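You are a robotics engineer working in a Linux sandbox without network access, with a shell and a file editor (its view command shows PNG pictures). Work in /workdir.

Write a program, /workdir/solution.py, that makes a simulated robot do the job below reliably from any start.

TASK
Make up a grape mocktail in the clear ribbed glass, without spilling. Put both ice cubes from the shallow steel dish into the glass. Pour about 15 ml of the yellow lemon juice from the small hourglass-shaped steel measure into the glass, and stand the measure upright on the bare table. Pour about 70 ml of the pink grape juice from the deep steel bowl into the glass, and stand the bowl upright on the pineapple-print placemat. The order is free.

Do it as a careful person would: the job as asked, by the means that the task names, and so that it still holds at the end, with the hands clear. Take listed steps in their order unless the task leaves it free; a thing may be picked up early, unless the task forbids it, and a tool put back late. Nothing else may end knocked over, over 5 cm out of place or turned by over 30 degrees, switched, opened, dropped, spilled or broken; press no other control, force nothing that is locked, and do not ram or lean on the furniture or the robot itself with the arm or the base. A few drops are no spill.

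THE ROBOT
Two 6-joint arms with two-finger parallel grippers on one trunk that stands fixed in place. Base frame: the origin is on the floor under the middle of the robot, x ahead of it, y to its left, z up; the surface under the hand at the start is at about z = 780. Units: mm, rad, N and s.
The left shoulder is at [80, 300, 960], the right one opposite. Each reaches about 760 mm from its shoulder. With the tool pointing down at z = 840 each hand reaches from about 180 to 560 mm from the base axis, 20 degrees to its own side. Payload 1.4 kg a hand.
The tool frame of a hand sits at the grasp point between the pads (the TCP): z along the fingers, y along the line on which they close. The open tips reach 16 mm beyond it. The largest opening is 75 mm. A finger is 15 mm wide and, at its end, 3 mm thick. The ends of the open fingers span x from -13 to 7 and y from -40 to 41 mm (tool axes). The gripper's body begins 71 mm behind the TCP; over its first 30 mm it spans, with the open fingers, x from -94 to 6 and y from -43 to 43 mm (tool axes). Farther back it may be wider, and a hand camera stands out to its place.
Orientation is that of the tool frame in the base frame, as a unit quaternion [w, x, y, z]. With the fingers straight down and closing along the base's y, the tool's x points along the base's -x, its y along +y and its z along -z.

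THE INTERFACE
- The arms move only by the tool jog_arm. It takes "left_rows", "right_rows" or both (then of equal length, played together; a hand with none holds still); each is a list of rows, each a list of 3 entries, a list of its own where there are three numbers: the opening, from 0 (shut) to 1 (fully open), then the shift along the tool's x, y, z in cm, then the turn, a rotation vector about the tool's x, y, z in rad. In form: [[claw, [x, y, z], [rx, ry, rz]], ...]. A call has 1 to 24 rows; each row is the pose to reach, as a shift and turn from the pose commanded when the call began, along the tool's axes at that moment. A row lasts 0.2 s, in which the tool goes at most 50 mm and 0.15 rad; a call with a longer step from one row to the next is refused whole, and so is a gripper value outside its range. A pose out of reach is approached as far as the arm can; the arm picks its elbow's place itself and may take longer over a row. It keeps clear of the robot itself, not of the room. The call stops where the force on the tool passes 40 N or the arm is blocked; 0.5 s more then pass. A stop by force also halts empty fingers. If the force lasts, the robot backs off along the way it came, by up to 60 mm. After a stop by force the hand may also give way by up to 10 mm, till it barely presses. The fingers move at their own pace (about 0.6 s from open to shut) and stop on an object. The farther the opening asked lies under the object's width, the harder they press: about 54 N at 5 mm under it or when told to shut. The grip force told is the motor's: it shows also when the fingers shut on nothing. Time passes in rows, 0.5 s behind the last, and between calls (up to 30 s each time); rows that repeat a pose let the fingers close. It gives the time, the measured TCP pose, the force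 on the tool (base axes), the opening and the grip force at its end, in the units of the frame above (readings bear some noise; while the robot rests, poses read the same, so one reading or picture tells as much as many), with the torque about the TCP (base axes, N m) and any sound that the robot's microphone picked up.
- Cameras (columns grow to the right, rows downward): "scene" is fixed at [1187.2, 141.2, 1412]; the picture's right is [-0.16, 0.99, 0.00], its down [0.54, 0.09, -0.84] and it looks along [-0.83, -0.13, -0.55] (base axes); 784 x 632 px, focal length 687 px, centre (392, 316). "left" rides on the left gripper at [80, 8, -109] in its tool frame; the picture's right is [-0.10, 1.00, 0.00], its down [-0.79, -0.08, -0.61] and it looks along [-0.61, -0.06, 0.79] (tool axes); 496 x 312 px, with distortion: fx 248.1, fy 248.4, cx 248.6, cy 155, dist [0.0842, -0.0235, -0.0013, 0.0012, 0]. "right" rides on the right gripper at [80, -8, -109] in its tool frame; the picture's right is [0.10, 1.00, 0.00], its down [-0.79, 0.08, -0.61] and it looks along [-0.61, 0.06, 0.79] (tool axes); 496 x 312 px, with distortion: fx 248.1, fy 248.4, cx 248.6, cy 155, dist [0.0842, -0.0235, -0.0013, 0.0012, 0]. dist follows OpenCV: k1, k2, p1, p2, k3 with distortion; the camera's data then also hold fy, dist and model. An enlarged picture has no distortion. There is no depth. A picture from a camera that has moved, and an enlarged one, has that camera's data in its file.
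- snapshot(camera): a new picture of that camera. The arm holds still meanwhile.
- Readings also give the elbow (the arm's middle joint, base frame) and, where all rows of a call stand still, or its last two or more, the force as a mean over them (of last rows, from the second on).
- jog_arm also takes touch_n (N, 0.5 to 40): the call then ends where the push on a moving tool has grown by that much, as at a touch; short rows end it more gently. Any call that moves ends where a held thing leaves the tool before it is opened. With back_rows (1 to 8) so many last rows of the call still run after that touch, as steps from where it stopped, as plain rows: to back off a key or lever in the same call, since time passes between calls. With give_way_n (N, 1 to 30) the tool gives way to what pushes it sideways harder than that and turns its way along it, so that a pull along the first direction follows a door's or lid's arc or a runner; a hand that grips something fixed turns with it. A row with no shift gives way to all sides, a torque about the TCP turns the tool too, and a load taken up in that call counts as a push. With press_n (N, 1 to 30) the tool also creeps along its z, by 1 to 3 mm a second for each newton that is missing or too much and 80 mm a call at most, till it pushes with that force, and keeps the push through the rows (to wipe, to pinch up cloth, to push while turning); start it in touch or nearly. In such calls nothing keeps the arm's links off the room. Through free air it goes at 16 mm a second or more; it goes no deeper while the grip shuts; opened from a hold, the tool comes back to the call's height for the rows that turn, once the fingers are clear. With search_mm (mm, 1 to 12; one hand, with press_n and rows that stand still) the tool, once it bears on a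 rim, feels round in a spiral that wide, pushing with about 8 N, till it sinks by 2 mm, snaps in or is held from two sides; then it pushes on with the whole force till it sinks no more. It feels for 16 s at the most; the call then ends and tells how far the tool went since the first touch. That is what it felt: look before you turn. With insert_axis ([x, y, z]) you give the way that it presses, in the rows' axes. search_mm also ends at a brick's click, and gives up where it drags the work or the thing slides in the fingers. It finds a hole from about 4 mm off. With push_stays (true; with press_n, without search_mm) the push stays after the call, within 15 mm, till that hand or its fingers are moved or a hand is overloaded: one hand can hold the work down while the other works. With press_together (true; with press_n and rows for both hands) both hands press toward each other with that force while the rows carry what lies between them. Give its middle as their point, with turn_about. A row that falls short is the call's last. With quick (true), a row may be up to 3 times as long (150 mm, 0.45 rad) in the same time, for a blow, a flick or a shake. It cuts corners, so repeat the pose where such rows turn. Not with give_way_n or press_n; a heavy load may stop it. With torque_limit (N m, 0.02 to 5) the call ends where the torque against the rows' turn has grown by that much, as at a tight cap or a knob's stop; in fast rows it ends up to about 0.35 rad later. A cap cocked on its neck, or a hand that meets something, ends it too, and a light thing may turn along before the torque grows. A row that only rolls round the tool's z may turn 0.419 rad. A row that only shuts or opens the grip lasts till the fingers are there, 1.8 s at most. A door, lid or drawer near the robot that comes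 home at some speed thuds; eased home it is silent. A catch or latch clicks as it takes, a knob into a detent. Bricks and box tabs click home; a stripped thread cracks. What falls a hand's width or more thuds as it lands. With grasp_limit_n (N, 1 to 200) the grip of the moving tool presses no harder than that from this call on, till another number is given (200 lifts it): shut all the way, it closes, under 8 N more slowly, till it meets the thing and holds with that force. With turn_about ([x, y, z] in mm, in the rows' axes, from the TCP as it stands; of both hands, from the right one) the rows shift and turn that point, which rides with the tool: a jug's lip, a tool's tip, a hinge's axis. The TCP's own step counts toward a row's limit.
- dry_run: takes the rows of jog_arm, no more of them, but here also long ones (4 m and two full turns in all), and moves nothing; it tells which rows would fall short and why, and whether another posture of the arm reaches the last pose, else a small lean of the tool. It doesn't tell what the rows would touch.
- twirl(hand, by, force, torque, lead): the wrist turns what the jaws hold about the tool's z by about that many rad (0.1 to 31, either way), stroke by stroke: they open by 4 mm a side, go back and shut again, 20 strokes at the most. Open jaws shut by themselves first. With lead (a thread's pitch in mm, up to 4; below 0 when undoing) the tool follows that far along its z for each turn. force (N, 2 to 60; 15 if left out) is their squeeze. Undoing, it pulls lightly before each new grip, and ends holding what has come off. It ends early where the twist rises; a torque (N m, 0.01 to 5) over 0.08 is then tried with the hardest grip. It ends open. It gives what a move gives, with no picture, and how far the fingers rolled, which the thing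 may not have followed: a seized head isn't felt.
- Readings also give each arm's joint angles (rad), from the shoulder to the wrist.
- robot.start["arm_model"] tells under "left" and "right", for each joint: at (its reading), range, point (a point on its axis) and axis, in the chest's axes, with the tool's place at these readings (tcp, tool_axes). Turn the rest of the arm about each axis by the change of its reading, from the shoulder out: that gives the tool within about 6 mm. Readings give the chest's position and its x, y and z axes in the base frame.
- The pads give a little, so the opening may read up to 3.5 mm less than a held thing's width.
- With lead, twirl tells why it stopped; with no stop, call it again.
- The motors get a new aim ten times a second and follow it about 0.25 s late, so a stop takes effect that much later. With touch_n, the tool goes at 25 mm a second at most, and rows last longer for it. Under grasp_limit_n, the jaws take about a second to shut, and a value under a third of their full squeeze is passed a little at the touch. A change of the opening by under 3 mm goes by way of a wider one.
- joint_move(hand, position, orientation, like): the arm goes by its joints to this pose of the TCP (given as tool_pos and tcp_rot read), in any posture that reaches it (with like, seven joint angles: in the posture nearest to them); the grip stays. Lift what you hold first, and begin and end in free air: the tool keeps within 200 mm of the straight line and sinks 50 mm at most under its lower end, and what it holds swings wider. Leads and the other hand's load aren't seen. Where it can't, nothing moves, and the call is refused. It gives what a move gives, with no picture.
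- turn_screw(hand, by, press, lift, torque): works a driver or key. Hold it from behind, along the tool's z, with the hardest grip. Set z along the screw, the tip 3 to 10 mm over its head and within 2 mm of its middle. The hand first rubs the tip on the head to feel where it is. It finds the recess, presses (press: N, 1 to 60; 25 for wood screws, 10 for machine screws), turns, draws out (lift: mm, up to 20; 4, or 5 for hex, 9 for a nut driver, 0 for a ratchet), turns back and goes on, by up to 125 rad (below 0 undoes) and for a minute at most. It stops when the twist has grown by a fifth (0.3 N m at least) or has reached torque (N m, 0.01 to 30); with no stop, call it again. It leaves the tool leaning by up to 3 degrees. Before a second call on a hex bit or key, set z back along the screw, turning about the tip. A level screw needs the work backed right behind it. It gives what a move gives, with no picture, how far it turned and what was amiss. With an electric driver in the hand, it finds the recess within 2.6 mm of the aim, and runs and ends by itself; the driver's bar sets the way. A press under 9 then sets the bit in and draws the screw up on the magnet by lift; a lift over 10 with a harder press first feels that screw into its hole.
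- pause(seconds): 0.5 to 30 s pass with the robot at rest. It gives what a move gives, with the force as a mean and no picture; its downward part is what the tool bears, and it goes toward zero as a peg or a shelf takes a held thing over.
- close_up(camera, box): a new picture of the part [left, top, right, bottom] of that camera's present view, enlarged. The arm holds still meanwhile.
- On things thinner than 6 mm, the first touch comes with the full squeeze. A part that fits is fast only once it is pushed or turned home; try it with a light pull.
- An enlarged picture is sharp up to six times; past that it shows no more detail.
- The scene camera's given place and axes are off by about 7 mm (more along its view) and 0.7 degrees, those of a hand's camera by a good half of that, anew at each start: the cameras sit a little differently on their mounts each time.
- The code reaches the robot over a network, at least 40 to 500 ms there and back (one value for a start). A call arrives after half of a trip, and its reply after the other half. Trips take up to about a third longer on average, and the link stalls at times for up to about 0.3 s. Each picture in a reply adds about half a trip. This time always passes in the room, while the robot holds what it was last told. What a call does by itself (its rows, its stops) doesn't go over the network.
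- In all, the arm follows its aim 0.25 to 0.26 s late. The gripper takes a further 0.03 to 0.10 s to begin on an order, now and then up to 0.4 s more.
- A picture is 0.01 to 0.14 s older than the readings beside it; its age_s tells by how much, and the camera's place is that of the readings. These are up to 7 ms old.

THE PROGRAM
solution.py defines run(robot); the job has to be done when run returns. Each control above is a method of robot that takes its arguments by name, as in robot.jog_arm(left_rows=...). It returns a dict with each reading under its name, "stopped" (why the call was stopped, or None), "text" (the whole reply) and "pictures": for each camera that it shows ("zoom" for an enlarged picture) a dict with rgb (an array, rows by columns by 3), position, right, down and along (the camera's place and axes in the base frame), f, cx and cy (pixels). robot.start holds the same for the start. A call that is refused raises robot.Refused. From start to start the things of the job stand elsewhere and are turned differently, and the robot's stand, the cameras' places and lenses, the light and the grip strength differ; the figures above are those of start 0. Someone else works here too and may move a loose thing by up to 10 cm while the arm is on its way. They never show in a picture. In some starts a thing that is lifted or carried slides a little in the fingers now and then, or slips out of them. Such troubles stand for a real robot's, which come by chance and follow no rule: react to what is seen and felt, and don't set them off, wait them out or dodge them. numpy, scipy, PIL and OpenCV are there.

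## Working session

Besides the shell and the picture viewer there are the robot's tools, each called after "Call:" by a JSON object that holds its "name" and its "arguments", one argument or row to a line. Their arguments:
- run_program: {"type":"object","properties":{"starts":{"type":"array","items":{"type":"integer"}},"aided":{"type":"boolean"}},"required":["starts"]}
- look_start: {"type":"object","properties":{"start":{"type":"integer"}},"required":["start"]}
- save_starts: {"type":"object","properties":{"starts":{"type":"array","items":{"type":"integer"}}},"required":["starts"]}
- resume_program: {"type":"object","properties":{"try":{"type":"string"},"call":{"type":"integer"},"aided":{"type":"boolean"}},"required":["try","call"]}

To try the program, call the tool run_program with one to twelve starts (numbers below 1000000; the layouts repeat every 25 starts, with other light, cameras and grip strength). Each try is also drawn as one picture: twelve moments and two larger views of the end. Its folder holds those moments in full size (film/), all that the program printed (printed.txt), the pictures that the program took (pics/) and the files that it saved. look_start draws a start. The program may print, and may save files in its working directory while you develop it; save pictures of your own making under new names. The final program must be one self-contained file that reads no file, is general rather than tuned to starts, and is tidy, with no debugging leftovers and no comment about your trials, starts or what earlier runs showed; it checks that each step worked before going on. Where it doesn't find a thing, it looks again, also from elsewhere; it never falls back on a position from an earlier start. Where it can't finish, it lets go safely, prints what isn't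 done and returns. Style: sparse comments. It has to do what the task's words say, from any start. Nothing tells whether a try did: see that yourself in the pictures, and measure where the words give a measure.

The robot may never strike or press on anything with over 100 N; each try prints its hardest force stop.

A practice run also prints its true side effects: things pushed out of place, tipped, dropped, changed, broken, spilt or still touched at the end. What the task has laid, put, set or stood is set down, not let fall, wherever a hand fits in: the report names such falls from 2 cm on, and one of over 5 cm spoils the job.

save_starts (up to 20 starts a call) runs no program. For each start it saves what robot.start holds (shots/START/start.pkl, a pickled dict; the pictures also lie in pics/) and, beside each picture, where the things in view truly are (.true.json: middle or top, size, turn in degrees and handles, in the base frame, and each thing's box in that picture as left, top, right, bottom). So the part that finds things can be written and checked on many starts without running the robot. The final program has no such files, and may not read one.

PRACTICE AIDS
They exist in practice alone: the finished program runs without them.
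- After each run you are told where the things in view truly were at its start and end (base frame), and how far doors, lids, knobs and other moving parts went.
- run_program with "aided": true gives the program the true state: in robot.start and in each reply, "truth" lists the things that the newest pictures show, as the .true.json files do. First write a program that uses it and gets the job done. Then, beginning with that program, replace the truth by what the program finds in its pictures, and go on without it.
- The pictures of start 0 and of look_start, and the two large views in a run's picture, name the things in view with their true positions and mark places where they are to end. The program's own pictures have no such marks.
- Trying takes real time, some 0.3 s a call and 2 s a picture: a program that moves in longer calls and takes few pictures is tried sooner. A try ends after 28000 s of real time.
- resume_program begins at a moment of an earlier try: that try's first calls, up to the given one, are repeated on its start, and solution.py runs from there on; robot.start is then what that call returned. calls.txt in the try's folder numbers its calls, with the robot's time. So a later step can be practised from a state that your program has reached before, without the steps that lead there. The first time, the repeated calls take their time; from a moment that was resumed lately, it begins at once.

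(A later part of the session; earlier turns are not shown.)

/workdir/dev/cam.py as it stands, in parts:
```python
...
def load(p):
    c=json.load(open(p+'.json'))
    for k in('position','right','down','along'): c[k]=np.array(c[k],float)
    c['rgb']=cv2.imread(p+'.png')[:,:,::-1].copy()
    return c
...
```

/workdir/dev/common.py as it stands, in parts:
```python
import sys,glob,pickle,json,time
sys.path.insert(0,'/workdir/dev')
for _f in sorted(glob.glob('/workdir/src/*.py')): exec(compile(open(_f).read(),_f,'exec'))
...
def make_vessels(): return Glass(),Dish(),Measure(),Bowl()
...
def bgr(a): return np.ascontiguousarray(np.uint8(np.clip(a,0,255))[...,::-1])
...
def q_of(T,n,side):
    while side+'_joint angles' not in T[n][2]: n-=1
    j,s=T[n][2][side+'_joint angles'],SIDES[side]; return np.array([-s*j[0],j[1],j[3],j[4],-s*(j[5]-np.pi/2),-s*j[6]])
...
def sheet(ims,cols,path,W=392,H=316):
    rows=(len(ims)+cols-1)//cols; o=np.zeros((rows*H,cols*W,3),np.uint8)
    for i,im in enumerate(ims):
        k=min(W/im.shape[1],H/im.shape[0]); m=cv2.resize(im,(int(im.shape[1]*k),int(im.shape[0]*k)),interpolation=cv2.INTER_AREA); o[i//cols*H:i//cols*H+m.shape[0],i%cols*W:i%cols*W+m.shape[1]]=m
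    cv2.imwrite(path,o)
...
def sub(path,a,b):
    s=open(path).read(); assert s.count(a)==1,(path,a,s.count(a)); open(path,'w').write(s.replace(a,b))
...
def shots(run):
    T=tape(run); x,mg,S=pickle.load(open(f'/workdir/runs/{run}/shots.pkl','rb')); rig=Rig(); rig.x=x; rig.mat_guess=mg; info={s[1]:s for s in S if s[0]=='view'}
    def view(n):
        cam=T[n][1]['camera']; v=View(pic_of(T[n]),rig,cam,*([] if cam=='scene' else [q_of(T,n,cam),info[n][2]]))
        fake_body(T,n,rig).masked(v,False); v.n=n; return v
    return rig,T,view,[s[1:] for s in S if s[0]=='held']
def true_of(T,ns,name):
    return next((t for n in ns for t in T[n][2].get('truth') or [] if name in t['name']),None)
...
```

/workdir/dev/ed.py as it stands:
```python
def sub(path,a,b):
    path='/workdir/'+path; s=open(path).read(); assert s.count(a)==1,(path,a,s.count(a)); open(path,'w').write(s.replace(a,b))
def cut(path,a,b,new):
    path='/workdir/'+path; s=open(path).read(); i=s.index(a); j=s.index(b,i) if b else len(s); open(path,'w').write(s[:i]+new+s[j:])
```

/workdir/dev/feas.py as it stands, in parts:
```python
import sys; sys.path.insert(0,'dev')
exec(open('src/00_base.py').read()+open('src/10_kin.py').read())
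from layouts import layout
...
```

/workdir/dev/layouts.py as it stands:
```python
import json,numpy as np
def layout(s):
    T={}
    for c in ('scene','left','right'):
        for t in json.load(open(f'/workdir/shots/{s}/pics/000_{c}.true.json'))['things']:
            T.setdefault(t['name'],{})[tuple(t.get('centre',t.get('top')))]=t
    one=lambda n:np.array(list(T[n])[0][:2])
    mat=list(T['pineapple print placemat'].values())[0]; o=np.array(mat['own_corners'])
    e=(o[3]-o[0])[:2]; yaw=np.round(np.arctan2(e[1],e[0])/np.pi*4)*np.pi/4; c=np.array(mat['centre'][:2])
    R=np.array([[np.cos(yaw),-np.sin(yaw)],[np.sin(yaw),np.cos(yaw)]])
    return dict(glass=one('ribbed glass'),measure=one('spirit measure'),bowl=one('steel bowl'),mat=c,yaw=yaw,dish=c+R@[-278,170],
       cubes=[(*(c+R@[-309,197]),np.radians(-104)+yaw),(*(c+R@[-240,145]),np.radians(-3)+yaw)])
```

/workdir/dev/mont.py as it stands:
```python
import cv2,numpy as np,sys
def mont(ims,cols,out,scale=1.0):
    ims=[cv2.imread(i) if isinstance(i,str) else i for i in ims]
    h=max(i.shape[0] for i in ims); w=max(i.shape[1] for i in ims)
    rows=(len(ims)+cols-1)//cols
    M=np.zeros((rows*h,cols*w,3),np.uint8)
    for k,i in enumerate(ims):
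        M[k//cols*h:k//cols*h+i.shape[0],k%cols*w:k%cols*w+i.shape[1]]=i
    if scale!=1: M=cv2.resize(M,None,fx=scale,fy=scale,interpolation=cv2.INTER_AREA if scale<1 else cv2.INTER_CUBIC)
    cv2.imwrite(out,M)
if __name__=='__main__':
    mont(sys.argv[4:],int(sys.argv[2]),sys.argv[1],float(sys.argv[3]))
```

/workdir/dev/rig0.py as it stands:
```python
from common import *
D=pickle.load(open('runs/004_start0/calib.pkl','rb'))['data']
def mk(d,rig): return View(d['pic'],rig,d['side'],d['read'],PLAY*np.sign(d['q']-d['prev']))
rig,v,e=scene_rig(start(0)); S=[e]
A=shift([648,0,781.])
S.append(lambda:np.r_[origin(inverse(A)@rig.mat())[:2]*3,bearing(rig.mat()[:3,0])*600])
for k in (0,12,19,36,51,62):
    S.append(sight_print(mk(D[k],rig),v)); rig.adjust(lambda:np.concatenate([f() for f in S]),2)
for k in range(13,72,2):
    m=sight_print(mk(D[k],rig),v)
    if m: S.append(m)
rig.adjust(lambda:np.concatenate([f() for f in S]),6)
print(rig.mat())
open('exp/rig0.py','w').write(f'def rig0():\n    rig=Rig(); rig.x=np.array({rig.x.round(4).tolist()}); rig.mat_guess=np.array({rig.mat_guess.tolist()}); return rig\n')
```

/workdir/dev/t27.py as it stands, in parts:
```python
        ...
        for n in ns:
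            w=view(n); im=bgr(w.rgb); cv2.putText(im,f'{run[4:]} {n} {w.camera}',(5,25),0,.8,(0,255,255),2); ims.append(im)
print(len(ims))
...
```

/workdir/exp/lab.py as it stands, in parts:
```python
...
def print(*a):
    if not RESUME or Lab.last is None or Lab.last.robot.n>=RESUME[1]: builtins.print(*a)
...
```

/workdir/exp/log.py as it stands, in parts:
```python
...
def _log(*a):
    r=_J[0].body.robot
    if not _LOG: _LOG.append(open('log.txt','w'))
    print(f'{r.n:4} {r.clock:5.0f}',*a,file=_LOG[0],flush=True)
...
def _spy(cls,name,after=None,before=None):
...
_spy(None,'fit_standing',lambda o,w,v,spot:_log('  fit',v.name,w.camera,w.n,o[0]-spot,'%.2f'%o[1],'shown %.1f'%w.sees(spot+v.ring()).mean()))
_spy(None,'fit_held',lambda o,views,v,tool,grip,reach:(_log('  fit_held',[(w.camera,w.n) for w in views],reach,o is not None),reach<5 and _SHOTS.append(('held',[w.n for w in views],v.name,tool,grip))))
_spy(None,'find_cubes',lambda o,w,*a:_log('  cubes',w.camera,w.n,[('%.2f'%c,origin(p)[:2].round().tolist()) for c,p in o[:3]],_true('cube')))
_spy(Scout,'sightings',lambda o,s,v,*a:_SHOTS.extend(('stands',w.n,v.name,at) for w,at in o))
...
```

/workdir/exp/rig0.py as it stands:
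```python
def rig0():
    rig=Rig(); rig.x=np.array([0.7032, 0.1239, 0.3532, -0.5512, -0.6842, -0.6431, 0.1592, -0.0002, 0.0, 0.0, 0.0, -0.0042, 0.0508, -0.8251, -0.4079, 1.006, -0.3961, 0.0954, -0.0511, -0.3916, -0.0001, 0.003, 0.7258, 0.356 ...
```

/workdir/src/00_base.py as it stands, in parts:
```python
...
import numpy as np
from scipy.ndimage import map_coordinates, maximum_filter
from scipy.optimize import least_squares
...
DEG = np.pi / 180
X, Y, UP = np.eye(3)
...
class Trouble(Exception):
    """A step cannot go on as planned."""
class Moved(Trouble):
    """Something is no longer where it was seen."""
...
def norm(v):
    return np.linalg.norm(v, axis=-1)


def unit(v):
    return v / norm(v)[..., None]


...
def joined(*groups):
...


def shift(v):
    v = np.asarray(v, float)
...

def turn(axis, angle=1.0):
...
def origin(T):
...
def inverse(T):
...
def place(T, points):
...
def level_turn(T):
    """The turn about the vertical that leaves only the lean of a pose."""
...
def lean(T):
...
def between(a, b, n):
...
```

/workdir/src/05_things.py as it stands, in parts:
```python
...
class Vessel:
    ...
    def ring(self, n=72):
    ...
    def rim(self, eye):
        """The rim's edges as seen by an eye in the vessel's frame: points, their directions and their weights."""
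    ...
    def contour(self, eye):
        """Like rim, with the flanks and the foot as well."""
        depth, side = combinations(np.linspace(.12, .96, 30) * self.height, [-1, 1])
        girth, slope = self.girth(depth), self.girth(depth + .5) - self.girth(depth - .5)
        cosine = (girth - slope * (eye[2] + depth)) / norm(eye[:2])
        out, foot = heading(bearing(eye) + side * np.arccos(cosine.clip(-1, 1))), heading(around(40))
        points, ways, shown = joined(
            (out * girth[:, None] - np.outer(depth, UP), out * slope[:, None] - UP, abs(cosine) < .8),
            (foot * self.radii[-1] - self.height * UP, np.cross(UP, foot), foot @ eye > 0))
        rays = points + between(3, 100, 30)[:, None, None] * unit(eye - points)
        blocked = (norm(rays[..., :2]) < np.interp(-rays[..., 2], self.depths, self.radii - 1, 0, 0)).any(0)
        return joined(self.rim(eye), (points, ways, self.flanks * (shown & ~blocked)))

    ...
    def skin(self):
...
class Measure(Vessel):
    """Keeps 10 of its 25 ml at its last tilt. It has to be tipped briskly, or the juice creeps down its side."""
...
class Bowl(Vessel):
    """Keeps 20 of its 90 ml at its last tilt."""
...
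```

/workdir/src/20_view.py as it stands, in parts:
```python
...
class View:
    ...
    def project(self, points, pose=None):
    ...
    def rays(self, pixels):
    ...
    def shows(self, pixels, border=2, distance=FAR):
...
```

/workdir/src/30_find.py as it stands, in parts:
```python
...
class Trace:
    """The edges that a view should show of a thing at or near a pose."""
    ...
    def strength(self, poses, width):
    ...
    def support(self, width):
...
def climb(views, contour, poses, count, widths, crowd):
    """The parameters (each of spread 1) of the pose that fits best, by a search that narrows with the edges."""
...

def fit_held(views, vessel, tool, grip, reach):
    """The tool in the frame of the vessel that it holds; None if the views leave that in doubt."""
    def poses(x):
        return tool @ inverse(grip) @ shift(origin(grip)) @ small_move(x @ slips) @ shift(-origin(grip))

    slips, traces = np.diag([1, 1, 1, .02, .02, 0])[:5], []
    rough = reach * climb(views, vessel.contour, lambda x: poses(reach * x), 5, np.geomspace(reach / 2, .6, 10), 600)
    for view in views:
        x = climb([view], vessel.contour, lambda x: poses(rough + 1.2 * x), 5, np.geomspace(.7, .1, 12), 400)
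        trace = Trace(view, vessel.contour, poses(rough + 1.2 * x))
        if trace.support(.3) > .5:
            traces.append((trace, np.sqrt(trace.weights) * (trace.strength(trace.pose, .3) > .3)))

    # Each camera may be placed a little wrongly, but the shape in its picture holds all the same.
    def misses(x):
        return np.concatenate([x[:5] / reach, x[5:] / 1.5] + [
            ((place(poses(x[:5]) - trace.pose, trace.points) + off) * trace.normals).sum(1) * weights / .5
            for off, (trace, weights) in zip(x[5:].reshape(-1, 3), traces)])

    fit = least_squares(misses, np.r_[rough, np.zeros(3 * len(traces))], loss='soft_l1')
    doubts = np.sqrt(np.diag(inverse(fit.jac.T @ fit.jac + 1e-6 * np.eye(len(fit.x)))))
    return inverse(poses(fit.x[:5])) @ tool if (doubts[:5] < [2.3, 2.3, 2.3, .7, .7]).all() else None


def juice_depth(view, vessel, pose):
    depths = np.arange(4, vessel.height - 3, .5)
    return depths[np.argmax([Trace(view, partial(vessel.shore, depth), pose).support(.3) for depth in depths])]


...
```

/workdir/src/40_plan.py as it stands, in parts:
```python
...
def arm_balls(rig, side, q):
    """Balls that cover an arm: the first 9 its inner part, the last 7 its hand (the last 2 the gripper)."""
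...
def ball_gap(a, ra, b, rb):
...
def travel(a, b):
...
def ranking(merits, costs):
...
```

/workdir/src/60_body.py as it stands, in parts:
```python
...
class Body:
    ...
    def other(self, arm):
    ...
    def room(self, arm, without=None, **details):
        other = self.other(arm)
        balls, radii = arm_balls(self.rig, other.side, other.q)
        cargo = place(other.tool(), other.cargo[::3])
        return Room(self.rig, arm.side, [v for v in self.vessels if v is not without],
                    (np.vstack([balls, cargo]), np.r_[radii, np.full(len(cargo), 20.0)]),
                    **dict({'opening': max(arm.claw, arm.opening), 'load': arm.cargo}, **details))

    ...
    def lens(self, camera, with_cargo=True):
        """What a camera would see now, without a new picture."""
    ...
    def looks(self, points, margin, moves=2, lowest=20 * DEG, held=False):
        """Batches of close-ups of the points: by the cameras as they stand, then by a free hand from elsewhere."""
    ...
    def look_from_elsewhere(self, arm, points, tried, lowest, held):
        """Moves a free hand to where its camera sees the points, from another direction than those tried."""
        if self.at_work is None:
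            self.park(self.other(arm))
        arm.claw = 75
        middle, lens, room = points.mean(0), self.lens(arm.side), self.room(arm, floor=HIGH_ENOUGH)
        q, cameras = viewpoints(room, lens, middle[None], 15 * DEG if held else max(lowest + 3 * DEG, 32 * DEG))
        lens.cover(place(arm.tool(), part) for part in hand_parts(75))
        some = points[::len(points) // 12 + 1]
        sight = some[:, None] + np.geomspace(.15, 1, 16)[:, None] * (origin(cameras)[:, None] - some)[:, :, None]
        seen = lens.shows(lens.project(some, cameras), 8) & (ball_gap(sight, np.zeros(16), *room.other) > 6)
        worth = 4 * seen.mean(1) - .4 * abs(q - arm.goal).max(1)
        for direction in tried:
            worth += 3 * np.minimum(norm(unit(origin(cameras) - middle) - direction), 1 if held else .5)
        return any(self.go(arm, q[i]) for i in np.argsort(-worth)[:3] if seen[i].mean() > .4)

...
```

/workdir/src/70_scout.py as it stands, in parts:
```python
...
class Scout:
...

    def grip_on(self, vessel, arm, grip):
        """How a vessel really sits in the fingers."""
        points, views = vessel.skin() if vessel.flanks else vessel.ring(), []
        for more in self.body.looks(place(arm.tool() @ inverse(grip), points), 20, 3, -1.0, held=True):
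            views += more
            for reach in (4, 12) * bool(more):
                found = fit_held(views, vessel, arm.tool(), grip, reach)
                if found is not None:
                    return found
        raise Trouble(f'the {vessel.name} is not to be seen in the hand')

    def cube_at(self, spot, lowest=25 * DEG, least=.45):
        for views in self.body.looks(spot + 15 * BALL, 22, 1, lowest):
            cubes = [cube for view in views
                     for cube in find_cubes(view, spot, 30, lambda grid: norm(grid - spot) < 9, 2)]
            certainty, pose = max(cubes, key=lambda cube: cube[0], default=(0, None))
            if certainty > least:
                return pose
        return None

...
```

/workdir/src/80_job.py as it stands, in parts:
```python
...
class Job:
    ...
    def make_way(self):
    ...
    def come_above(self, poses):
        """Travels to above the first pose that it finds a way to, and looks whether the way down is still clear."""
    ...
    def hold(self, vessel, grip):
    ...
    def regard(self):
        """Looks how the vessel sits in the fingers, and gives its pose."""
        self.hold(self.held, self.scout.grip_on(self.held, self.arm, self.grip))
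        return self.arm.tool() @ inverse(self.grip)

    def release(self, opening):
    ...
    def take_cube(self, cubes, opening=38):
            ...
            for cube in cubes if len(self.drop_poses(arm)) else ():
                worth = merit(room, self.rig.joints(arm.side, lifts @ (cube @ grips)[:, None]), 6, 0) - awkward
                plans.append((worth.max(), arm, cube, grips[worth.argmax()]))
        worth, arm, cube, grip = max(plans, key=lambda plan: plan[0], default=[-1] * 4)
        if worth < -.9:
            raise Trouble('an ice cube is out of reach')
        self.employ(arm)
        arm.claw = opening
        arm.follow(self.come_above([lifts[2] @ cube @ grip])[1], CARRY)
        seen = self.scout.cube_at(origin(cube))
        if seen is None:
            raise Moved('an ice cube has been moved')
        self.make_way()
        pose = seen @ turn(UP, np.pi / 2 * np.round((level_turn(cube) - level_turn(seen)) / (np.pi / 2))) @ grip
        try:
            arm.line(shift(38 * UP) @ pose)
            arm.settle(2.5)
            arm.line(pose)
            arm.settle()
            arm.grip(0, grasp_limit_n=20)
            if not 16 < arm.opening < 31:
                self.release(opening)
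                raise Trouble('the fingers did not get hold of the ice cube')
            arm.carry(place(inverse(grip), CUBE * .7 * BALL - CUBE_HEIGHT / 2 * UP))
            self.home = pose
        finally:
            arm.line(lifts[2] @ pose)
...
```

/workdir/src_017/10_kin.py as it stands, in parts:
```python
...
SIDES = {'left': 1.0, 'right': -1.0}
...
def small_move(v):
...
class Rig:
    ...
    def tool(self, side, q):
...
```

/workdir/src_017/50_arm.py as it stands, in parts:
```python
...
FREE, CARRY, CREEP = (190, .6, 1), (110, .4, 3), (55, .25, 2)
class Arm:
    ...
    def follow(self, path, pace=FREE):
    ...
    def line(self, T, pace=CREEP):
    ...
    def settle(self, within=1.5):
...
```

View /workdir/view/a.png

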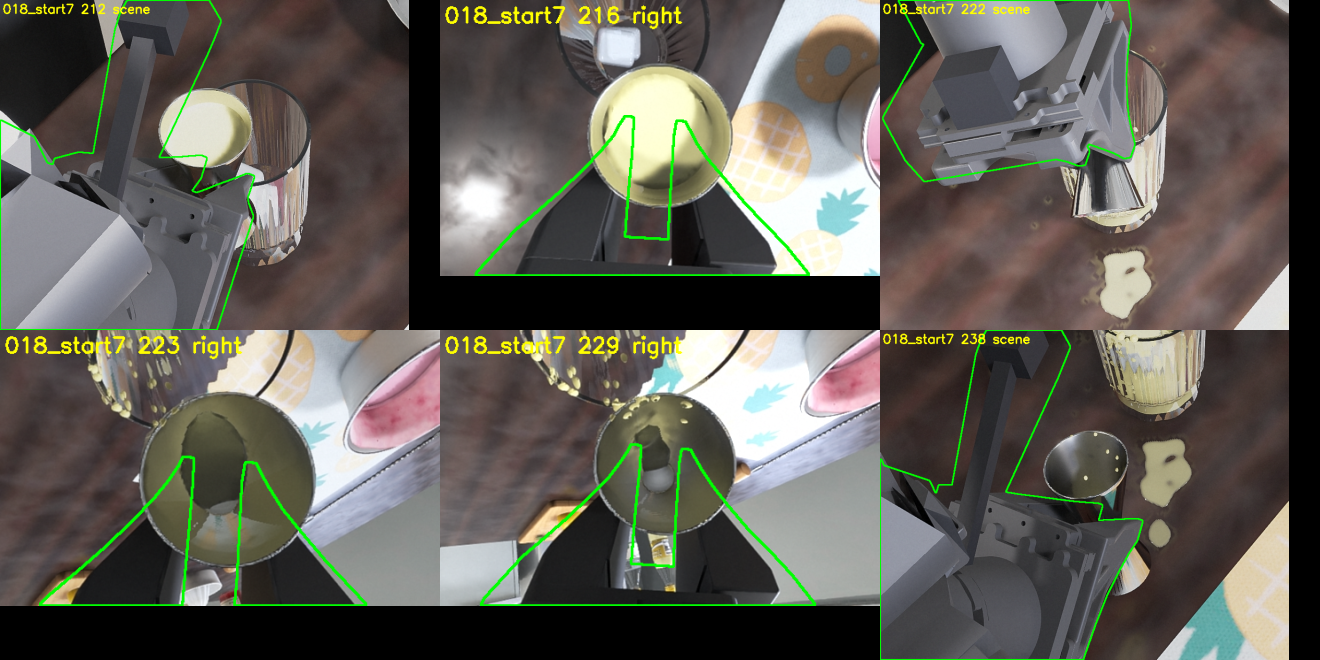

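```bash
cd /workdir && python - <<'EOF'
import sys; sys.path.insert(0,'/workdir/dev')
from ed import *
cut('src/30_find.py','def fit_held(','def juice_depth(','''def fit_slip(views, vessel, tool, grip):
    """The pose of a held vessel, which may have slid and swung between the fingers."""
    def poses(x):
        return tool @ small_move(x.clip(-3, 3) * [3.5, 2.5, 3.5, .03, .14, .03]) @ inverse(grip)

    return poses(climb(views, vessel.contour, poses, 6, np.geomspace(1.6, .3, 14), 1000))


def fit_finely(views, vessel, rough):
    """A vessel's pose near a rough one; None if the views leave it in doubt."""
    def poses(x):
        return rough @ shift(middle) @ small_move(x @ np.diag([1, 1, 1, .02, .02, 0])[:5]) @ shift(-middle)

    middle, traces = -vessel.height / 2 * UP, []
    for view in views:
        x = climb([view], vessel.contour, lambda x: poses(1.2 * x), 5, np.geomspace(.7, .1, 12), 400)
        trace = Trace(view, vessel.contour, poses(1.2 * x))
        if trace.support(.3) > .5:
            traces.append((trace, np.sqrt(trace.weights) * (trace.strength(trace.pose, .3) > .3)))

    # Each camera may be placed a little wrongly, but the shape in its picture holds all the same.
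    def misses(x):
        return np.concatenate([x[:5] / 4, x[5:] / 1.5] + [
            ((place(poses(x[:5]) - trace.pose, trace.points) + off) * trace.normals).sum(1) * weights / .5
            for off, (trace, weights) in zip(x[5:].reshape(-1, 3), traces)])

    fit = least_squares(misses, np.zeros(5 + 3 * len(traces)), loss='soft_l1')
    doubts = np.sqrt(np.diag(inverse(fit.jac.T @ fit.jac + 1e-6 * np.eye(len(fit.x)))))
    return poses(fit.x[:5]) if (doubts[:5] < [2.3, 2.3, 2.3, .7, .7]).all() else None


''')
cut('src/70_scout.py','    def grip_on(','    def cube_at(','''    def in_hand(self, vessel, arm, grip):
        """The pose of a held vessel as seen."""
        points, views, rough = vessel.skin() if vessel.flanks else vessel.ring(), [], arm.tool() @ inverse(grip)
        for more in filter(None, self.body.looks(place(rough, points), 20, 2, -1.0, held=True)):
            views += more
            rough = fit_slip(views, vessel, arm.tool(), grip)
            fine = fit_finely(views, vessel, rough)
            if fine is not None:
                return fine
        if any(Trace(view, vessel.rim, rough).support(.5) > .55 for view in views):
            return rough
        raise Trouble(f'the {vessel.name} is not to be seen in the hand')

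''')
sub('src/80_job.py','''        self.hold(self.held, self.scout.grip_on(self.held, self.arm, self.grip))
        return self.arm.tool() @ inverse(self.grip)
''','''        pose = self.scout.in_hand(self.held, self.arm, self.grip)
        self.hold(self.held, inverse(pose) @ self.arm.tool())
        return pose
''')
sub('src/60_body.py','''        seen = lens.shows(lens.project(some, cameras), 8) & (ball_gap(sight, np.zeros(16), *room.other) > 6)
        worth = 4 * seen.mean(1) - .4 * abs(q - arm.goal).max(1)
''','''        other = self.other(arm)
        clear = ball_gap(sight, np.zeros(16), *arm_balls(self.rig, other.side, other.q) if held else room.other) > 3
        seen = (clear & lens.shows(lens.project(some, cameras), 8)).mean(1)
        worth = 4 * seen - .4 * travel(q, arm.goal)
''')
sub('src/60_body.py',"for i in np.argsort(-worth)[:3] if seen[i].mean() > .4)","for i in ranking(seen - .4, -worth)[:3])")
sub('src/00_base.py','map_coordinates, ','')
J='src/80_job.py'
cut(J,"        arm.follow(self.come_above([lifts[2] @ cube @ grip])[1], CARRY)","            arm.line(pose)\n","""        arm.follow(self.come_above([lifts[2] @ cube @ grip])[1], CARRY)
        arm.line(shift(34 * UP) @ cube @ grip)
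        arm.settle(2.5)
        seen = self.scout.cube_at(origin(cube))
        if seen is None:
            raise Moved('an ice cube has been moved')
        self.make_way()
        pose = seen @ turn(UP, np.pi / 2 * np.round((level_turn(cube) - level_turn(seen)) / (np.pi / 2))) @ grip
        try:
            arm.line(shift(30 * UP) @ pose)
""")
L='exp/log.py'
cut(L,"_spy(None,'fit_held'","_spy(None,'find_cubes'","""_spy(None,'fit_slip',lambda o,views,v,tool,grip:_SHOTS.append(('held',[w.n for w in views],v.name,tool,grip)))
_spy(None,'fit_finely',lambda o,views,v,rough:_log('  fit_held',[(w.camera,w.n) for w in views],round(lean(rough)/DEG,1),o is not None))
""")
EOF
cat > dev/t29.py <<'EOF'
from common import *
rng=np.random.default_rng(1); which=sys.argv[1]; out=[]
for run in sys.argv[2:]:
    rig,T,view,H=shots(run)
    for ns,name,tool,grip,*_ in H:
        if name!=which or (run=='018_start7' and ns[0]>216): continue
        v=Measure() if name=='measure' else Bowl(); views=[view(n) for n in ns]; t=true_of(T,ns,name)
        R=fit_slip(views,v,tool,grip); P=fit_finely(views,v,R); line=f"{run[4:]} {ns} true {t and t['tilt']} rough {lean(R)/DEG:.1f} fine {P is not None and round(lean(P)/DEG,1)}"
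        P=R if P is None else P; own=[w for w in views if norm(origin(w.pose())-origin(tool))<150]; bad=False
        for vs in (views,own):
            if not vs: continue
            g=inverse(P)@tool@small_move(rng.uniform(-1,1,6)*[5,1,5,0,.3,0]); R=fit_slip(vs,v,tool,g); F=fit_finely(vs,v,R); Q=R if F is None else F
            e=norm(origin(Q-P)),lean(inverse(P)@Q)/DEG; s=max(Trace(w,v.rim,R).support(.5) for w in vs); out.append((vs is own,F is not None,*e,s))
            line+=f" | {'R' if F is None else 'F'} {e[0]:.1f}mm {e[1]:.1f}deg s{s:.2f}"; bad|=e[0]>3.5 or e[1]>(1.5 if F is not None else 6)
        if bad or (t and abs(lean(P)/DEG-t['tilt'])>1.2): print(line,flush=True)
out=np.array(out)
for a in (0,1):
    for b in (0,1):
        o=out[(out[:,0]==a)&(out[:,1]==b)]
        if len(o): print('own',a,'fine',b,len(o),np.percentile(o[:,2:],[0,50,90,100],axis=0).T.round(1).tolist())
EOF
export OMP_NUM_THREADS=1; R=$(ls runs | grep 018_); (python dev/t29.py measure $R > /tmp/m.txt 2>&1 &  python dev/t29.py bowl $R > /tmp/b.txt 2>&1; wait); cat /tmp/m.txt /tmp/b.txt
```

```text
start2 [159, 160] true 57 rough 57.4 fine 57.2 | F 0.1mm 0.1deg s0.76 | R 1.1mm 8.9deg s0.82
start3 [194, 195] true 0 rough 0.5 fine 0.6 | F 0.1mm 0.1deg s0.97 | F 1.4mm 4.8deg s1.06
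start5 [164, 165] true 2 rough 1.4 fine 1.7 | F 0.2mm 0.3deg s0.95 | F 0.8mm 6.0deg s1.03
start5 [184, 185] true 0 rough 0.1 fine 0.6 | F 0.0mm 0.0deg s1.01 | F 1.0mm 6.0deg s1.02
start6 [179, 180] true 57 rough 57.7 fine 57.0 | F 0.2mm 0.0deg s0.82 | R 0.9mm 7.0deg s0.90
start7 [186] true 19 rough 16.6 fine False | R 0.1mm 1.1deg s0.96 | R 0.2mm 2.0deg s0.96
start7 [201] true 19 rough 17.3 fine False | R 0.3mm 2.6deg s0.97 | R 0.4mm 3.3deg s0.96
start7 [216] true 19 rough 17.2 fine False | R 0.4mm 4.8deg s0.96 | R 0.0mm 0.6deg s0.97
own 0 fine 0 3 [[0.1, 0.3, 0.4, 0.4], [1.1, 2.6, 4.3, 4.8], [1.0, 1.0, 1.0, 1.0]]
own 0 fine 1 31 [[0.0, 0.1, 0.2, 0.6], [0.0, 0.1, 0.2, 0.8], [0.7, 0.9, 1.0, 1.0]]
own 1 fine 0 27 [[0.0, 0.7, 1.1, 2.2], [0.4, 2.2, 5.6, 8.9], [0.8, 1.0, 1.0, 1.0]]
own 1 fine 1 7 [[0.5, 0.8, 1.2, 1.4], [0.0, 0.8, 6.0, 6.0], [0.8, 1.0, 1.0, 1.1]]
start0 [242, 243] true 2 rough 1.8 fine 1.9 | F 0.8mm 0.1deg s0.89 | R 7.1mm 3.7deg s0.76
start0 [246, 247] true 31 rough 30.4 fine 31.2 | F 3.9mm 0.4deg s0.85 | R 5.1mm 1.1deg s0.87
start1 [223, 224] true 5 rough 5.8 fine 5.8 | F 0.6mm 0.3deg s0.93 | R 10.5mm 1.3deg s0.41
start1 [227, 228] true 30 rough 30.4 fine 30.4 | R 0.6mm 0.1deg s0.88 | R 10.7mm 2.6deg s0.76
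start1 [233, 234] true 57 rough 57.7 fine False | R 1.9mm 0.4deg s0.81 | R 6.0mm 0.5deg s0.75
start1 [233, 234, 236] true 57 rough 57.6 fine 57.8 | F 0.4mm 0.2deg s0.83 | R 4.3mm 1.0deg s0.71
start1 [243, 244] true 2 rough 2.0 fine 1.9 | F 0.1mm 0.1deg s1.00 | R 4.4mm 1.4deg s0.73
start2 [200, 201] true 0 rough 0.1 fine 0.1 | F 0.1mm 0.1deg s0.89 | R 4.2mm 2.2deg s0.56
start2 [204, 205] true 31 rough 30.4 fine 30.5 | F 0.2mm 0.1deg s0.83 | R 5.3mm 2.3deg s0.78
start2 [212, 213] true 57 rough 57.0 fine False | R 0.4mm 0.3deg s0.65 | R 3.6mm 1.9deg s0.82
start2 [212, 213, 215] true 57 rough 56.8 fine 56.8 | F 0.1mm 0.0deg s0.90 | R 7.9mm 1.5deg s0.67
start2 [223, 224] true 1 rough 0.8 fine 1.1 | F 0.5mm 0.6deg s0.87 | R 3.7mm 0.6deg s0.68
start3 [236, 237] true 30 rough 30.9 fine 30.8 | F 0.6mm 0.1deg s0.80 | F 4.2mm 0.8deg s0.71
start4 [211, 212] true 3 rough 2.5 fine 2.5 | F 0.5mm 0.1deg s0.93 | F 3.6mm 0.2deg s0.69
start5 [221, 222] true 30 rough 30.5 fine 30.3 | F 0.3mm 0.0deg s0.84 | R 9.0mm 0.6deg s0.72
start5 [227, 228] true 57 rough 56.7 fine 56.7 | R 0.5mm 0.2deg s0.77 | R 3.9mm 2.8deg s0.71
start5 [237, 238] true 1 rough 1.6 fine 1.4 | F 0.0mm 0.1deg s0.95 | R 8.5mm 2.5deg s0.54
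start6 [242, 243] true 58 rough 58.4 fine 58.3 | F 0.0mm 0.0deg s0.70 | F 8.5mm 1.4deg s0.72
own 0 fine 0 4 [[0.4, 0.6, 1.5, 1.9], [0.1, 0.2, 0.3, 0.4], [0.6, 0.8, 0.9, 0.9]]
own 0 fine 1 27 [[0.0, 0.3, 0.8, 3.9], [0.0, 0.1, 0.4, 0.9], [0.7, 0.8, 0.9, 1.0]]
own 1 fine 0 19 [[1.4, 4.4, 9.3, 10.7], [0.2, 1.3, 2.7, 3.7], [0.4, 0.7, 0.9, 0.9]]
own 1 fine 1 12 [[0.6, 1.6, 4.1, 8.5], [0.0, 0.3, 0.8, 1.4], [0.7, 0.7, 0.8, 0.9]]
```

```bash
cd /workdir && cat > /tmp/d.py <<'EOF'
import sys; sys.path.insert(0,'/workdir/dev')
from common import *
import common
s=open('/workdir/src/30_find.py').read().replace("    return poses(fit.x[:5]) if","    print(doubts[:5],[(t.weights[144:].sum(),place(inverse(t.pose),origin(t.camera))) for t,w in traces],fit.x[:5])\n    return poses(fit.x[:5]) if")
exec(s,common.__dict__)
rig,T,view,H=shots('018_start5'); v=Measure(); rng=np.random.default_rng(0)
ns,name,tool,grip=H[0]; w=view(165)
for i in range(8):
    g=grip@small_move(rng.uniform(-1,1,6)*[5,1,5,0,.3,0]); R=common.fit_slip([w],v,tool,g); common.fit_finely([w],v,R)
EOF
OMP_NUM_THREADS=1 python /tmp/d.py
```

```text
[1.82 1.81 1.45 1.67 1.65] [(np.float64(0.0), array([17.31,  9.2 , 85.76]))] [ 0.19 -0.14 -0.23 -0.04 -0.51]
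[1.41 1.44 1.42 0.45 0.15] [(np.float64(7.0), array([23.69,  6.11, 84.04]))] [-0.08  0.03 -0.03  0.12 -0.03]
[1.82 1.81 1.45 1.66 1.65] [(np.float64(0.0), array([17.57,  8.71, 85.54]))] [ 0.29 -0.23 -0.04 -0.19 -0.66]
[1.84 1.82 1.45 1.7  1.69] [(np.float64(0.0), array([16.53,  8.63, 85.9 ]))] [ 0.08 -0.2  -0.08 -0.25 -0.23]
[1.41 1.46 1.42 0.56 0.17] [(np.float64(7.0), array([23.64,  6.7 , 84.03]))] [-0.05 -0.04 -0.01  0.02 -0.07]
[1.81 1.77 1.45 1.6  1.6 ] [(np.float64(0.0), array([19.56,  6.75, 85.41]))] [-0.04  0.05 -0.16  0.14 -0.17]
[1.41 1.46 1.42 0.56 0.17] [(np.float64(7.0), array([23.54,  6.66, 84.13]))] [ 0.19  0.04 -0.02  0.15 -0.42]
[1.81 1.76 1.45 1.57 1.59] [(np.float64(1.0), array([20.34,  6.41, 85.23]))] [ 0.12  0.15 -0.01  0.35 -0.44]
```

```bash
cd /workdir && python - <<'EOF'
import sys; sys.path.insert(0,'/workdir/dev')
from ed import *
sub('src/05_things.py','''        rays = points + between(3, 100, 30)[:, None, None] * unit(eye - points)
        blocked = (norm(rays[..., :2]) < np.interp(-rays[..., 2], self.depths, self.radii - 1, 0, 0)).any(0)
        return joined(self.rim(eye), (points, ways, self.flanks * (shown & ~blocked)))''','''        for gone in np.arange(3, 120, 3):
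            p = points + gone * unit(eye - points)
            shown &= norm(p[:, :2]) >= np.interp(-p[:, 2], self.depths, self.radii + gone / 16 - 1, 0, 0)
        return joined(self.rim(eye), (points, ways, self.flanks * shown))''')
sub('src/30_find.py','def fit_finely(views, vessel, rough):','def fit_finely(views, vessel, rough, side):')
sub('src/30_find.py','''
    # Each camera may be placed''','''    if all(trace.view.camera == side for trace, _ in traces):
        return None

    # Each camera may be placed''')
sub('src/30_find.py','''"""A vessel's pose near a rough one; None if the views leave it in doubt."""''','''"""A held vessel's pose near a rough one; None if that is in doubt or rests on its own hand's view alone."""''')
sub('src/70_scout.py','fit_finely(views, vessel, rough)','fit_finely(views, vessel, rough, arm.side)')
sub('exp/log.py','lambda o,views,v,rough:','lambda o,views,v,rough,side:')
s=open('/workdir/dev/t29.py').read().replace('fit_finely(views,v,R)','fit_finely(views,v,R,side)').replace('fit_finely(vs,v,R)','fit_finely(vs,v,R,side)').replace("t=true_of(T,ns,name)\n","t=true_of(T,ns,name); side=side_of(T,ns,rig,tool)\n"); open('/workdir/dev/t29.py','w').write(s)
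open('/workdir/dev/common.py','a').write('''def side_of(T,ns,rig,tool): return min(SIDES,key=lambda s:norm(origin(rig.tool(s,q_of(T,ns[0],s))-tool)))
def stands(run): return [s[1:] for s in pickle.load(open(f'/workdir/runs/{run}/shots.pkl','rb'))[2] if s[0]=='stands']
''')
EOF
cat dev/vol.py; cat > dev/t30.py <<'EOF'
from common import *
def best(w,v,P):
    d=np.arange(4,v.height-(3 if v.name!='measure' else 40),.5); s=np.array([Trace(w,partial(v.shore,x),P).support(.3) for x in d]); return f'{w.camera[0]}{d[s.argmax()]}({s.max():.1f})'
for run in sys.argv[1:]:
    rig,T,view,H=shots(run); V={v.name:v for v in make_vessels()}; o={k:[] for k in V}
    for ns,name,tool,grip in H:
        if lean(tool@inverse(grip))>.2: continue
        v=V[name]; views=[view(n) for n in ns]; R=fit_slip(views,v,tool,grip)
        for w in views: o[name].append((w.n,'H'+best(w,v,R)))
    S=stands(run)
    for name in ('measure','bowl','glass'):
        L=[s for s in S if s[1]==name]
        for n,_,at in L[:2]*(name!='glass')+L[-4:]: o[name].append((n,best(view(n),V[name],shift(at))))
        print(run[4:],name,' '.join(s for n,s in sorted(o[name])),flush=True)
EOF
export OMP_NUM_THREADS=1; (python dev/t30.py 018_start{0,1,2,3} > /tmp/m.txt 2>&1 &  python dev/t30.py 018_start{4,5,6,7} > /tmp/b.txt 2>&1; wait); cat /tmp/m.txt /tmp/b.txt | sort -k2,2 -s
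```

```text
import numpy as np
def curve(prof,tilts,heads):
    d,r=np.array(prof,float).T; s=.5
    x,y,z=np.meshgrid(np.arange(-r[0],r[0],s)+s/2,np.arange(0,r[0],s)+s/2,np.arange(0,d[-1],s)+s/2)
    m=np.hypot(x,y)<np.interp(z,d,r); x,z=x[m],z[m]
    print('cap',len(x)*2*s**3/1e3,[(k,round((z>k).sum()*2*s**3/1e3,1)) for k in (5,7,9,11,20,25,30,43,45,47) if k<d[-1]])
    for t in tilts:
        c,sn=np.cos(np.radians(t)),np.sin(np.radians(t)); H=-z*c-x*sn; crest=(-d*c-r*sn).max()
        print(t,[round((H<crest+h).sum()*2*s**3/1e3,1) for h in heads])
curve([(0,68),(5,64),(10,59.5),(20,54.3),(30,50.8),(40,48.3),(50,46.3),(58,44),(61,39)],range(40,82,4),(0,1,2,3))
curve([(0,21),(52,8)],range(16,80,6),(0,1,2,3,4))
start0 bowl s46.5(0.9) r46.5(0.7) s46.5(0.9) s46.5(0.9) Hs43.0(1.0) Hr6.5(0.5) Hs43.5(0.7) Hr7.0(0.3) s43.5(0.8) s43.5(0.7)
start1 bowl s46.5(0.8) r44.0(0.8) s46.5(0.8) s46.5(0.8) Hs43.0(0.6) Hr4.0(0.0) Hs58.5(0.6) Hr6.5(0.0) s44.0(0.8) s44.0(0.7)
start2 bowl s43.5(0.8) r43.5(0.7) s47.0(0.8) s47.0(0.8) Hs46.5(0.8) Hr4.0(0.0) Hs44.0(0.8) Hr4.0(0.0) s44.5(0.8) s44.0(0.8)
start3 bowl s44.0(0.8) r44.0(0.9) r44.0(0.8) s47.0(0.7) Hs43.5(0.8) Hr11.5(0.2) Hs43.5(0.8) Hr13.5(0.2) s57.5(0.8) s58.0(0.9)
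start4 bowl s46.5(0.8) l44.5(0.6) l41.5(0.7) s46.5(0.7) Hs43.5(0.7) Hl10.0(0.2) Hs43.5(0.7) Hl12.0(0.3) s43.5(0.7) s43.5(0.7)
start5 bowl s44.0(0.8) l43.0(0.7) s44.0(0.8) s47.0(0.8) Hs42.0(1.0) Hl4.0(0.0) Hs43.0(0.6) Hl4.0(0.0) s44.0(0.8) s44.0(0.8)
start6 bowl s44.5(0.8) l49.5(0.7) l42.0(0.6) s44.0(0.6) Hs43.5(0.9) Hl43.0(0.9) Hs44.0(0.7) Hl43.5(0.9) s44.0(0.7) s44.0(0.7)
start7 bowl s44.5(0.6) r42.5(0.9) r43.5(0.7) s44.5(0.6) Hs44.0(0.8) Hr42.5(0.5) Hs44.5(0.6) Hr42.0(0.5) s44.5(0.6) s58.5(0.6)
start0 glass l13.0(0.0) s42.5(0.0) s42.5(0.0) l56.0(0.3)
start1 glass r44.0(0.3) s4.0(0.0) l103.0(0.4) s32.0(0.2)
start2 glass s62.0(0.0) s62.0(0.0) s5.5(0.1) s62.0(0.0)
start3 glass s61.5(0.0) s7.5(0.1) s49.5(0.0) s57.0(1.0)
start4 glass s58.0(0.0) s58.0(0.0) s27.5(0.0) s56.0(0.4)
start5 glass s5.0(0.2) s5.0(0.3) s5.0(0.2) s5.0(0.3)
start6 glass r22.0(0.1) l103.5(0.3) s70.0(0.0) s70.0(0.0)
start7 glass s92.5(0.3) s92.5(0.3) s92.5(0.3) s56.0(0.5)
start0 measure s9.0(1.0) r8.0(0.7) r8.0(0.7) Hs8.5(0.6) Hr8.0(0.9) Hs22.0(0.0) Hr27.5(0.5) s22.0(0.0) s22.0(0.0) s22.0(0.0)
start1 measure s8.5(1.1) l9.0(0.8) r8.0(0.8) Hs12.0(0.7) Hr8.0(0.4) Hs26.5(1.0) Hr26.5(0.8) s26.0(1.0) s26.5(0.9) s26.5(0.9)
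start2 measure s8.5(1.1) r7.5(0.9) s8.5(1.0) r7.5(0.6) Hs8.5(1.0) Hr8.0(0.9) Hs27.5(0.4) Hr29.0(0.4) s27.5(0.7) s27.5(0.4)
start3 measure s8.5(1.0) r8.0(0.8) r8.5(0.9) Hs9.0(0.7) Hr8.0(0.6) Hs25.5(0.7) Hr26.0(0.6) s25.5(0.8) s25.5(0.8) s25.5(0.8)
start4 measure s8.0(0.6) r7.5(0.4) s8.5(0.9) l8.5(0.8) Hs8.5(0.7) Hl8.5(0.7) Hs27.0(0.8) Hl27.5(0.7) s26.5(0.8) s26.5(0.7)
start5 measure s8.5(0.6) r8.0(0.5) Hs9.0(0.9) Hl8.5(0.8) Hs22.0(0.0) Hl26.5(0.5) s19.5(0.2) s5.0(0.0) l17.0(0.0) s23.0(0.0)
start6 measure s9.0(0.1) r8.5(0.5) Hs8.5(0.9) Hl8.0(0.7) Hs27.5(0.7) Hl27.5(0.5) s27.0(0.8) s27.0(0.8) l24.0(0.0) s27.5(0.6)
start7 measure s8.5(0.8) r8.0(0.8) Hs8.0(0.8) Hr8.0(0.7) Hs8.5(0.7) Hr8.0(0.9) Hs8.5(0.7) Hr8.0(0.8) Hs47.5(0.2) Hr32.0(0.2) s45.0(0.8) s45.5(0.8) s46.0(1.1) s45.5(0.9)
```

```bash
cd /workdir && cat > /tmp/d.py <<'EOF'
import sys; sys.path.insert(0,'/workdir/dev')
from common import *
ims=[]
for run in sys.argv[1:]:
    rig,T,view,H=shots(run); S=stands(run)
    B=[s for s in S if s[1]=='bowl']; G=[s for s in S if s[1]=='glass']; hb=[h for h in H if h[1]=='bowl' and lean(h[2]@inverse(h[3]))>.9]
    for n in (B[0][0],B[-1][0],G[-1][0],hb[0][0][0]):
        im=bgr(view(n).rgb); cv2.putText(im,f'{run[4:]} {n}',(5,25),0,.8,(0,255,255),2); ims.append(im)
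sheet(ims,4,'view/a.png',400,320)
EOF
python /tmp/d.py 018_start{0,3,4,7}
```

```text
(no output)
```

View /workdir/view/a.png

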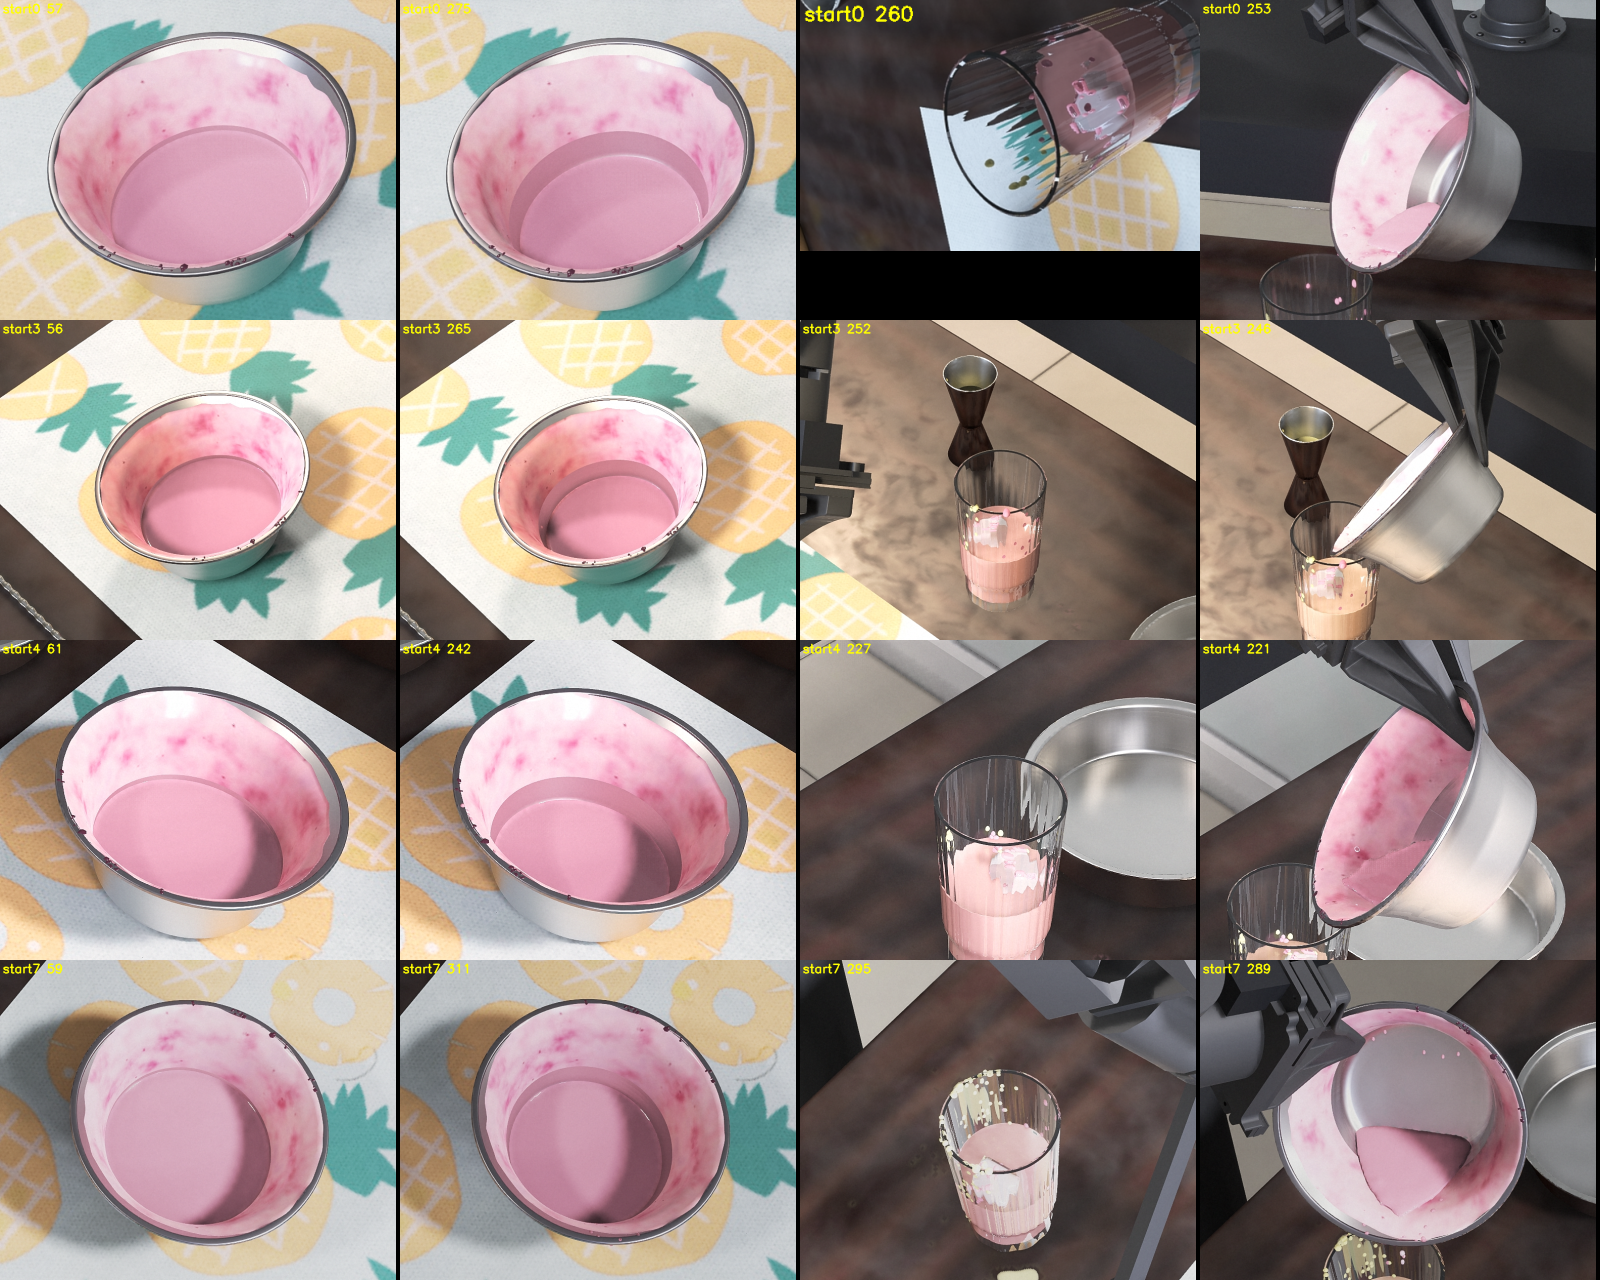

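```bash
cd /workdir && ls exp; cat > dev/amounts.py <<'EOF'
from common import *
PB=np.array([(0,68),(5,64),(10,59.5),(20,54.3),(30,50.8),(40,48.3),(50,46.3),(58,44),(61,39)],float).T; PM=np.array([(0,21),(52,8)],float).T
def vol(P,a,b): d=np.linspace(a,b,200); return np.pi*(np.interp(d,*P)**2).mean()*(b-a)/1e3
def prof(w,v,P,d): return np.array([Trace(w,partial(v.shore,x),P).support(.2) for x in d])
def top(d,s,a,b): m=(d>=a)&(d<=b); return d[m][s[m].argmax()],s[m].max()
for run in sys.argv[1:]:
    rig,T,view,H=shots(run); S=stands(run); line=run
    for v,d,PV in ((Measure(),np.arange(5,48,.25),PM),(Bowl(),np.arange(40,61,.25),PB)):
        hs=[h for h in H if h[1]==v.name]; tilted=[h[0][0] for h in hs if lean(h[2]@inverse(h[3]))>.8]
        if not tilted: line+=f' {v.name} NOT POURED'; continue
        L=[(n,shift(at)) for n,name,at in S if name==v.name]
        before=[x for x in L if x[0]<tilted[0]][:4]; after=[x for x in L if x[0]>tilted[-1]][-3:]
        for ns,name,tool,grip in hs[-1:]:
            if v.name=='measure': R=fit_slip([view(n) for n in ns],v,tool,grip); after+=[(n,R) for n in ns]
        res=[]
        for group,rng in ((before,(1.5,6)),(after,(7,18))):
            o=[]
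            for n,P in group:
                w=view(n); s=prof(w,v,P,d)
                if v.name=='measure': o.append(top(d,s,0,99))
                elif w.camera=='scene': ring=top(d,s,42,45)[0]; x,c=top(d,s,ring+rng[0],ring+rng[1]); o.append((x-ring+44,c))
            o=[x for x,c in o if c>.3]; res.append(np.median(o) if o else np.nan)
        line+=f' | {v.name} {res[0]:.1f}->{res[1]:.1f} = {vol(PV,*res):.1f} ml'
    print(line,flush=True)
EOF
export OMP_NUM_THREADS=1; (python dev/amounts.py 018_start{0,1,2,3} > /tmp/m.txt 2>&1 &  python dev/amounts.py 018_start{4,5,6,7} > /tmp/b.txt 2>&1; wait); cat /tmp/m.txt /tmp/b.txt; python dev/vol.py | head -8
```

```text
calib.py
e1.py
e2.py
e3.py
e4.py
e5.py
e6.py
e7.py
e8.py
e9.py
lab.py
lock
log.py
move0.py
rig0.py
shape.py
tape.py
018_start0 | measure 8.8->25.8 = 15.0 ml | bowl 46.8->58.8 = 77.9 ml
018_start1 | measure 8.5->26.5 = 15.7 ml | bowl 46.8->59.0 = 79.3 ml
018_start2 | measure 8.5->27.6 = 16.4 ml | bowl 46.8->58.6 = 77.1 ml
018_start3 | measure 8.5->25.8 = 15.2 ml | bowl 46.8->58.0 = 73.4 ml
018_start4 | measure 8.1->26.9 = 16.4 ml | bowl 47.0->58.4 = 74.0 ml
018_start5 | measure 8.4->26.2 = 15.7 ml | bowl 46.8->59.6 = 82.7 ml
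018_start6 | measure 8.6->27.4 = 16.1 ml | bowl 46.5->60.4 = 88.3 ml
018_start7 | measure 8.4->45.5 = 24.6 ml | bowl 46.2->58.0 = 76.9 ml
cap 531.8395 [(5, np.float64(463.4)), (7, np.float64(438.4)), (9, np.float64(414.8)), (11, np.float64(392.4)), (20, np.float64(301.7)), (25, np.float64(256.9)), (30, np.float64(214.9)), (43, np.float64(116.1)), (45, np.float64(101.9)), (47, np.float64(87.9))]
40 [np.float64(77.4), np.float64(84.2), np.float64(91.4), np.float64(98.7)]
44 [np.float64(54.6), np.float64(60.3), np.float64(66.4), np.float64(72.7)]
48 [np.float64(36.5), np.float64(41.2), np.float64(46.3), np.float64(51.7)]
52 [np.float64(24.5), np.float64(28.4), np.float64(32.7), np.float64(37.4)]
56 [np.float64(16.1), np.float64(19.5), np.float64(23.3), np.float64(27.4)]
60 [np.float64(9.6), np.float64(12.4), np.float64(15.6), np.float64(19.2)]
64 [np.float64(5.3), np.float64(7.7), np.float64(10.5), np.float64(13.6)]
```

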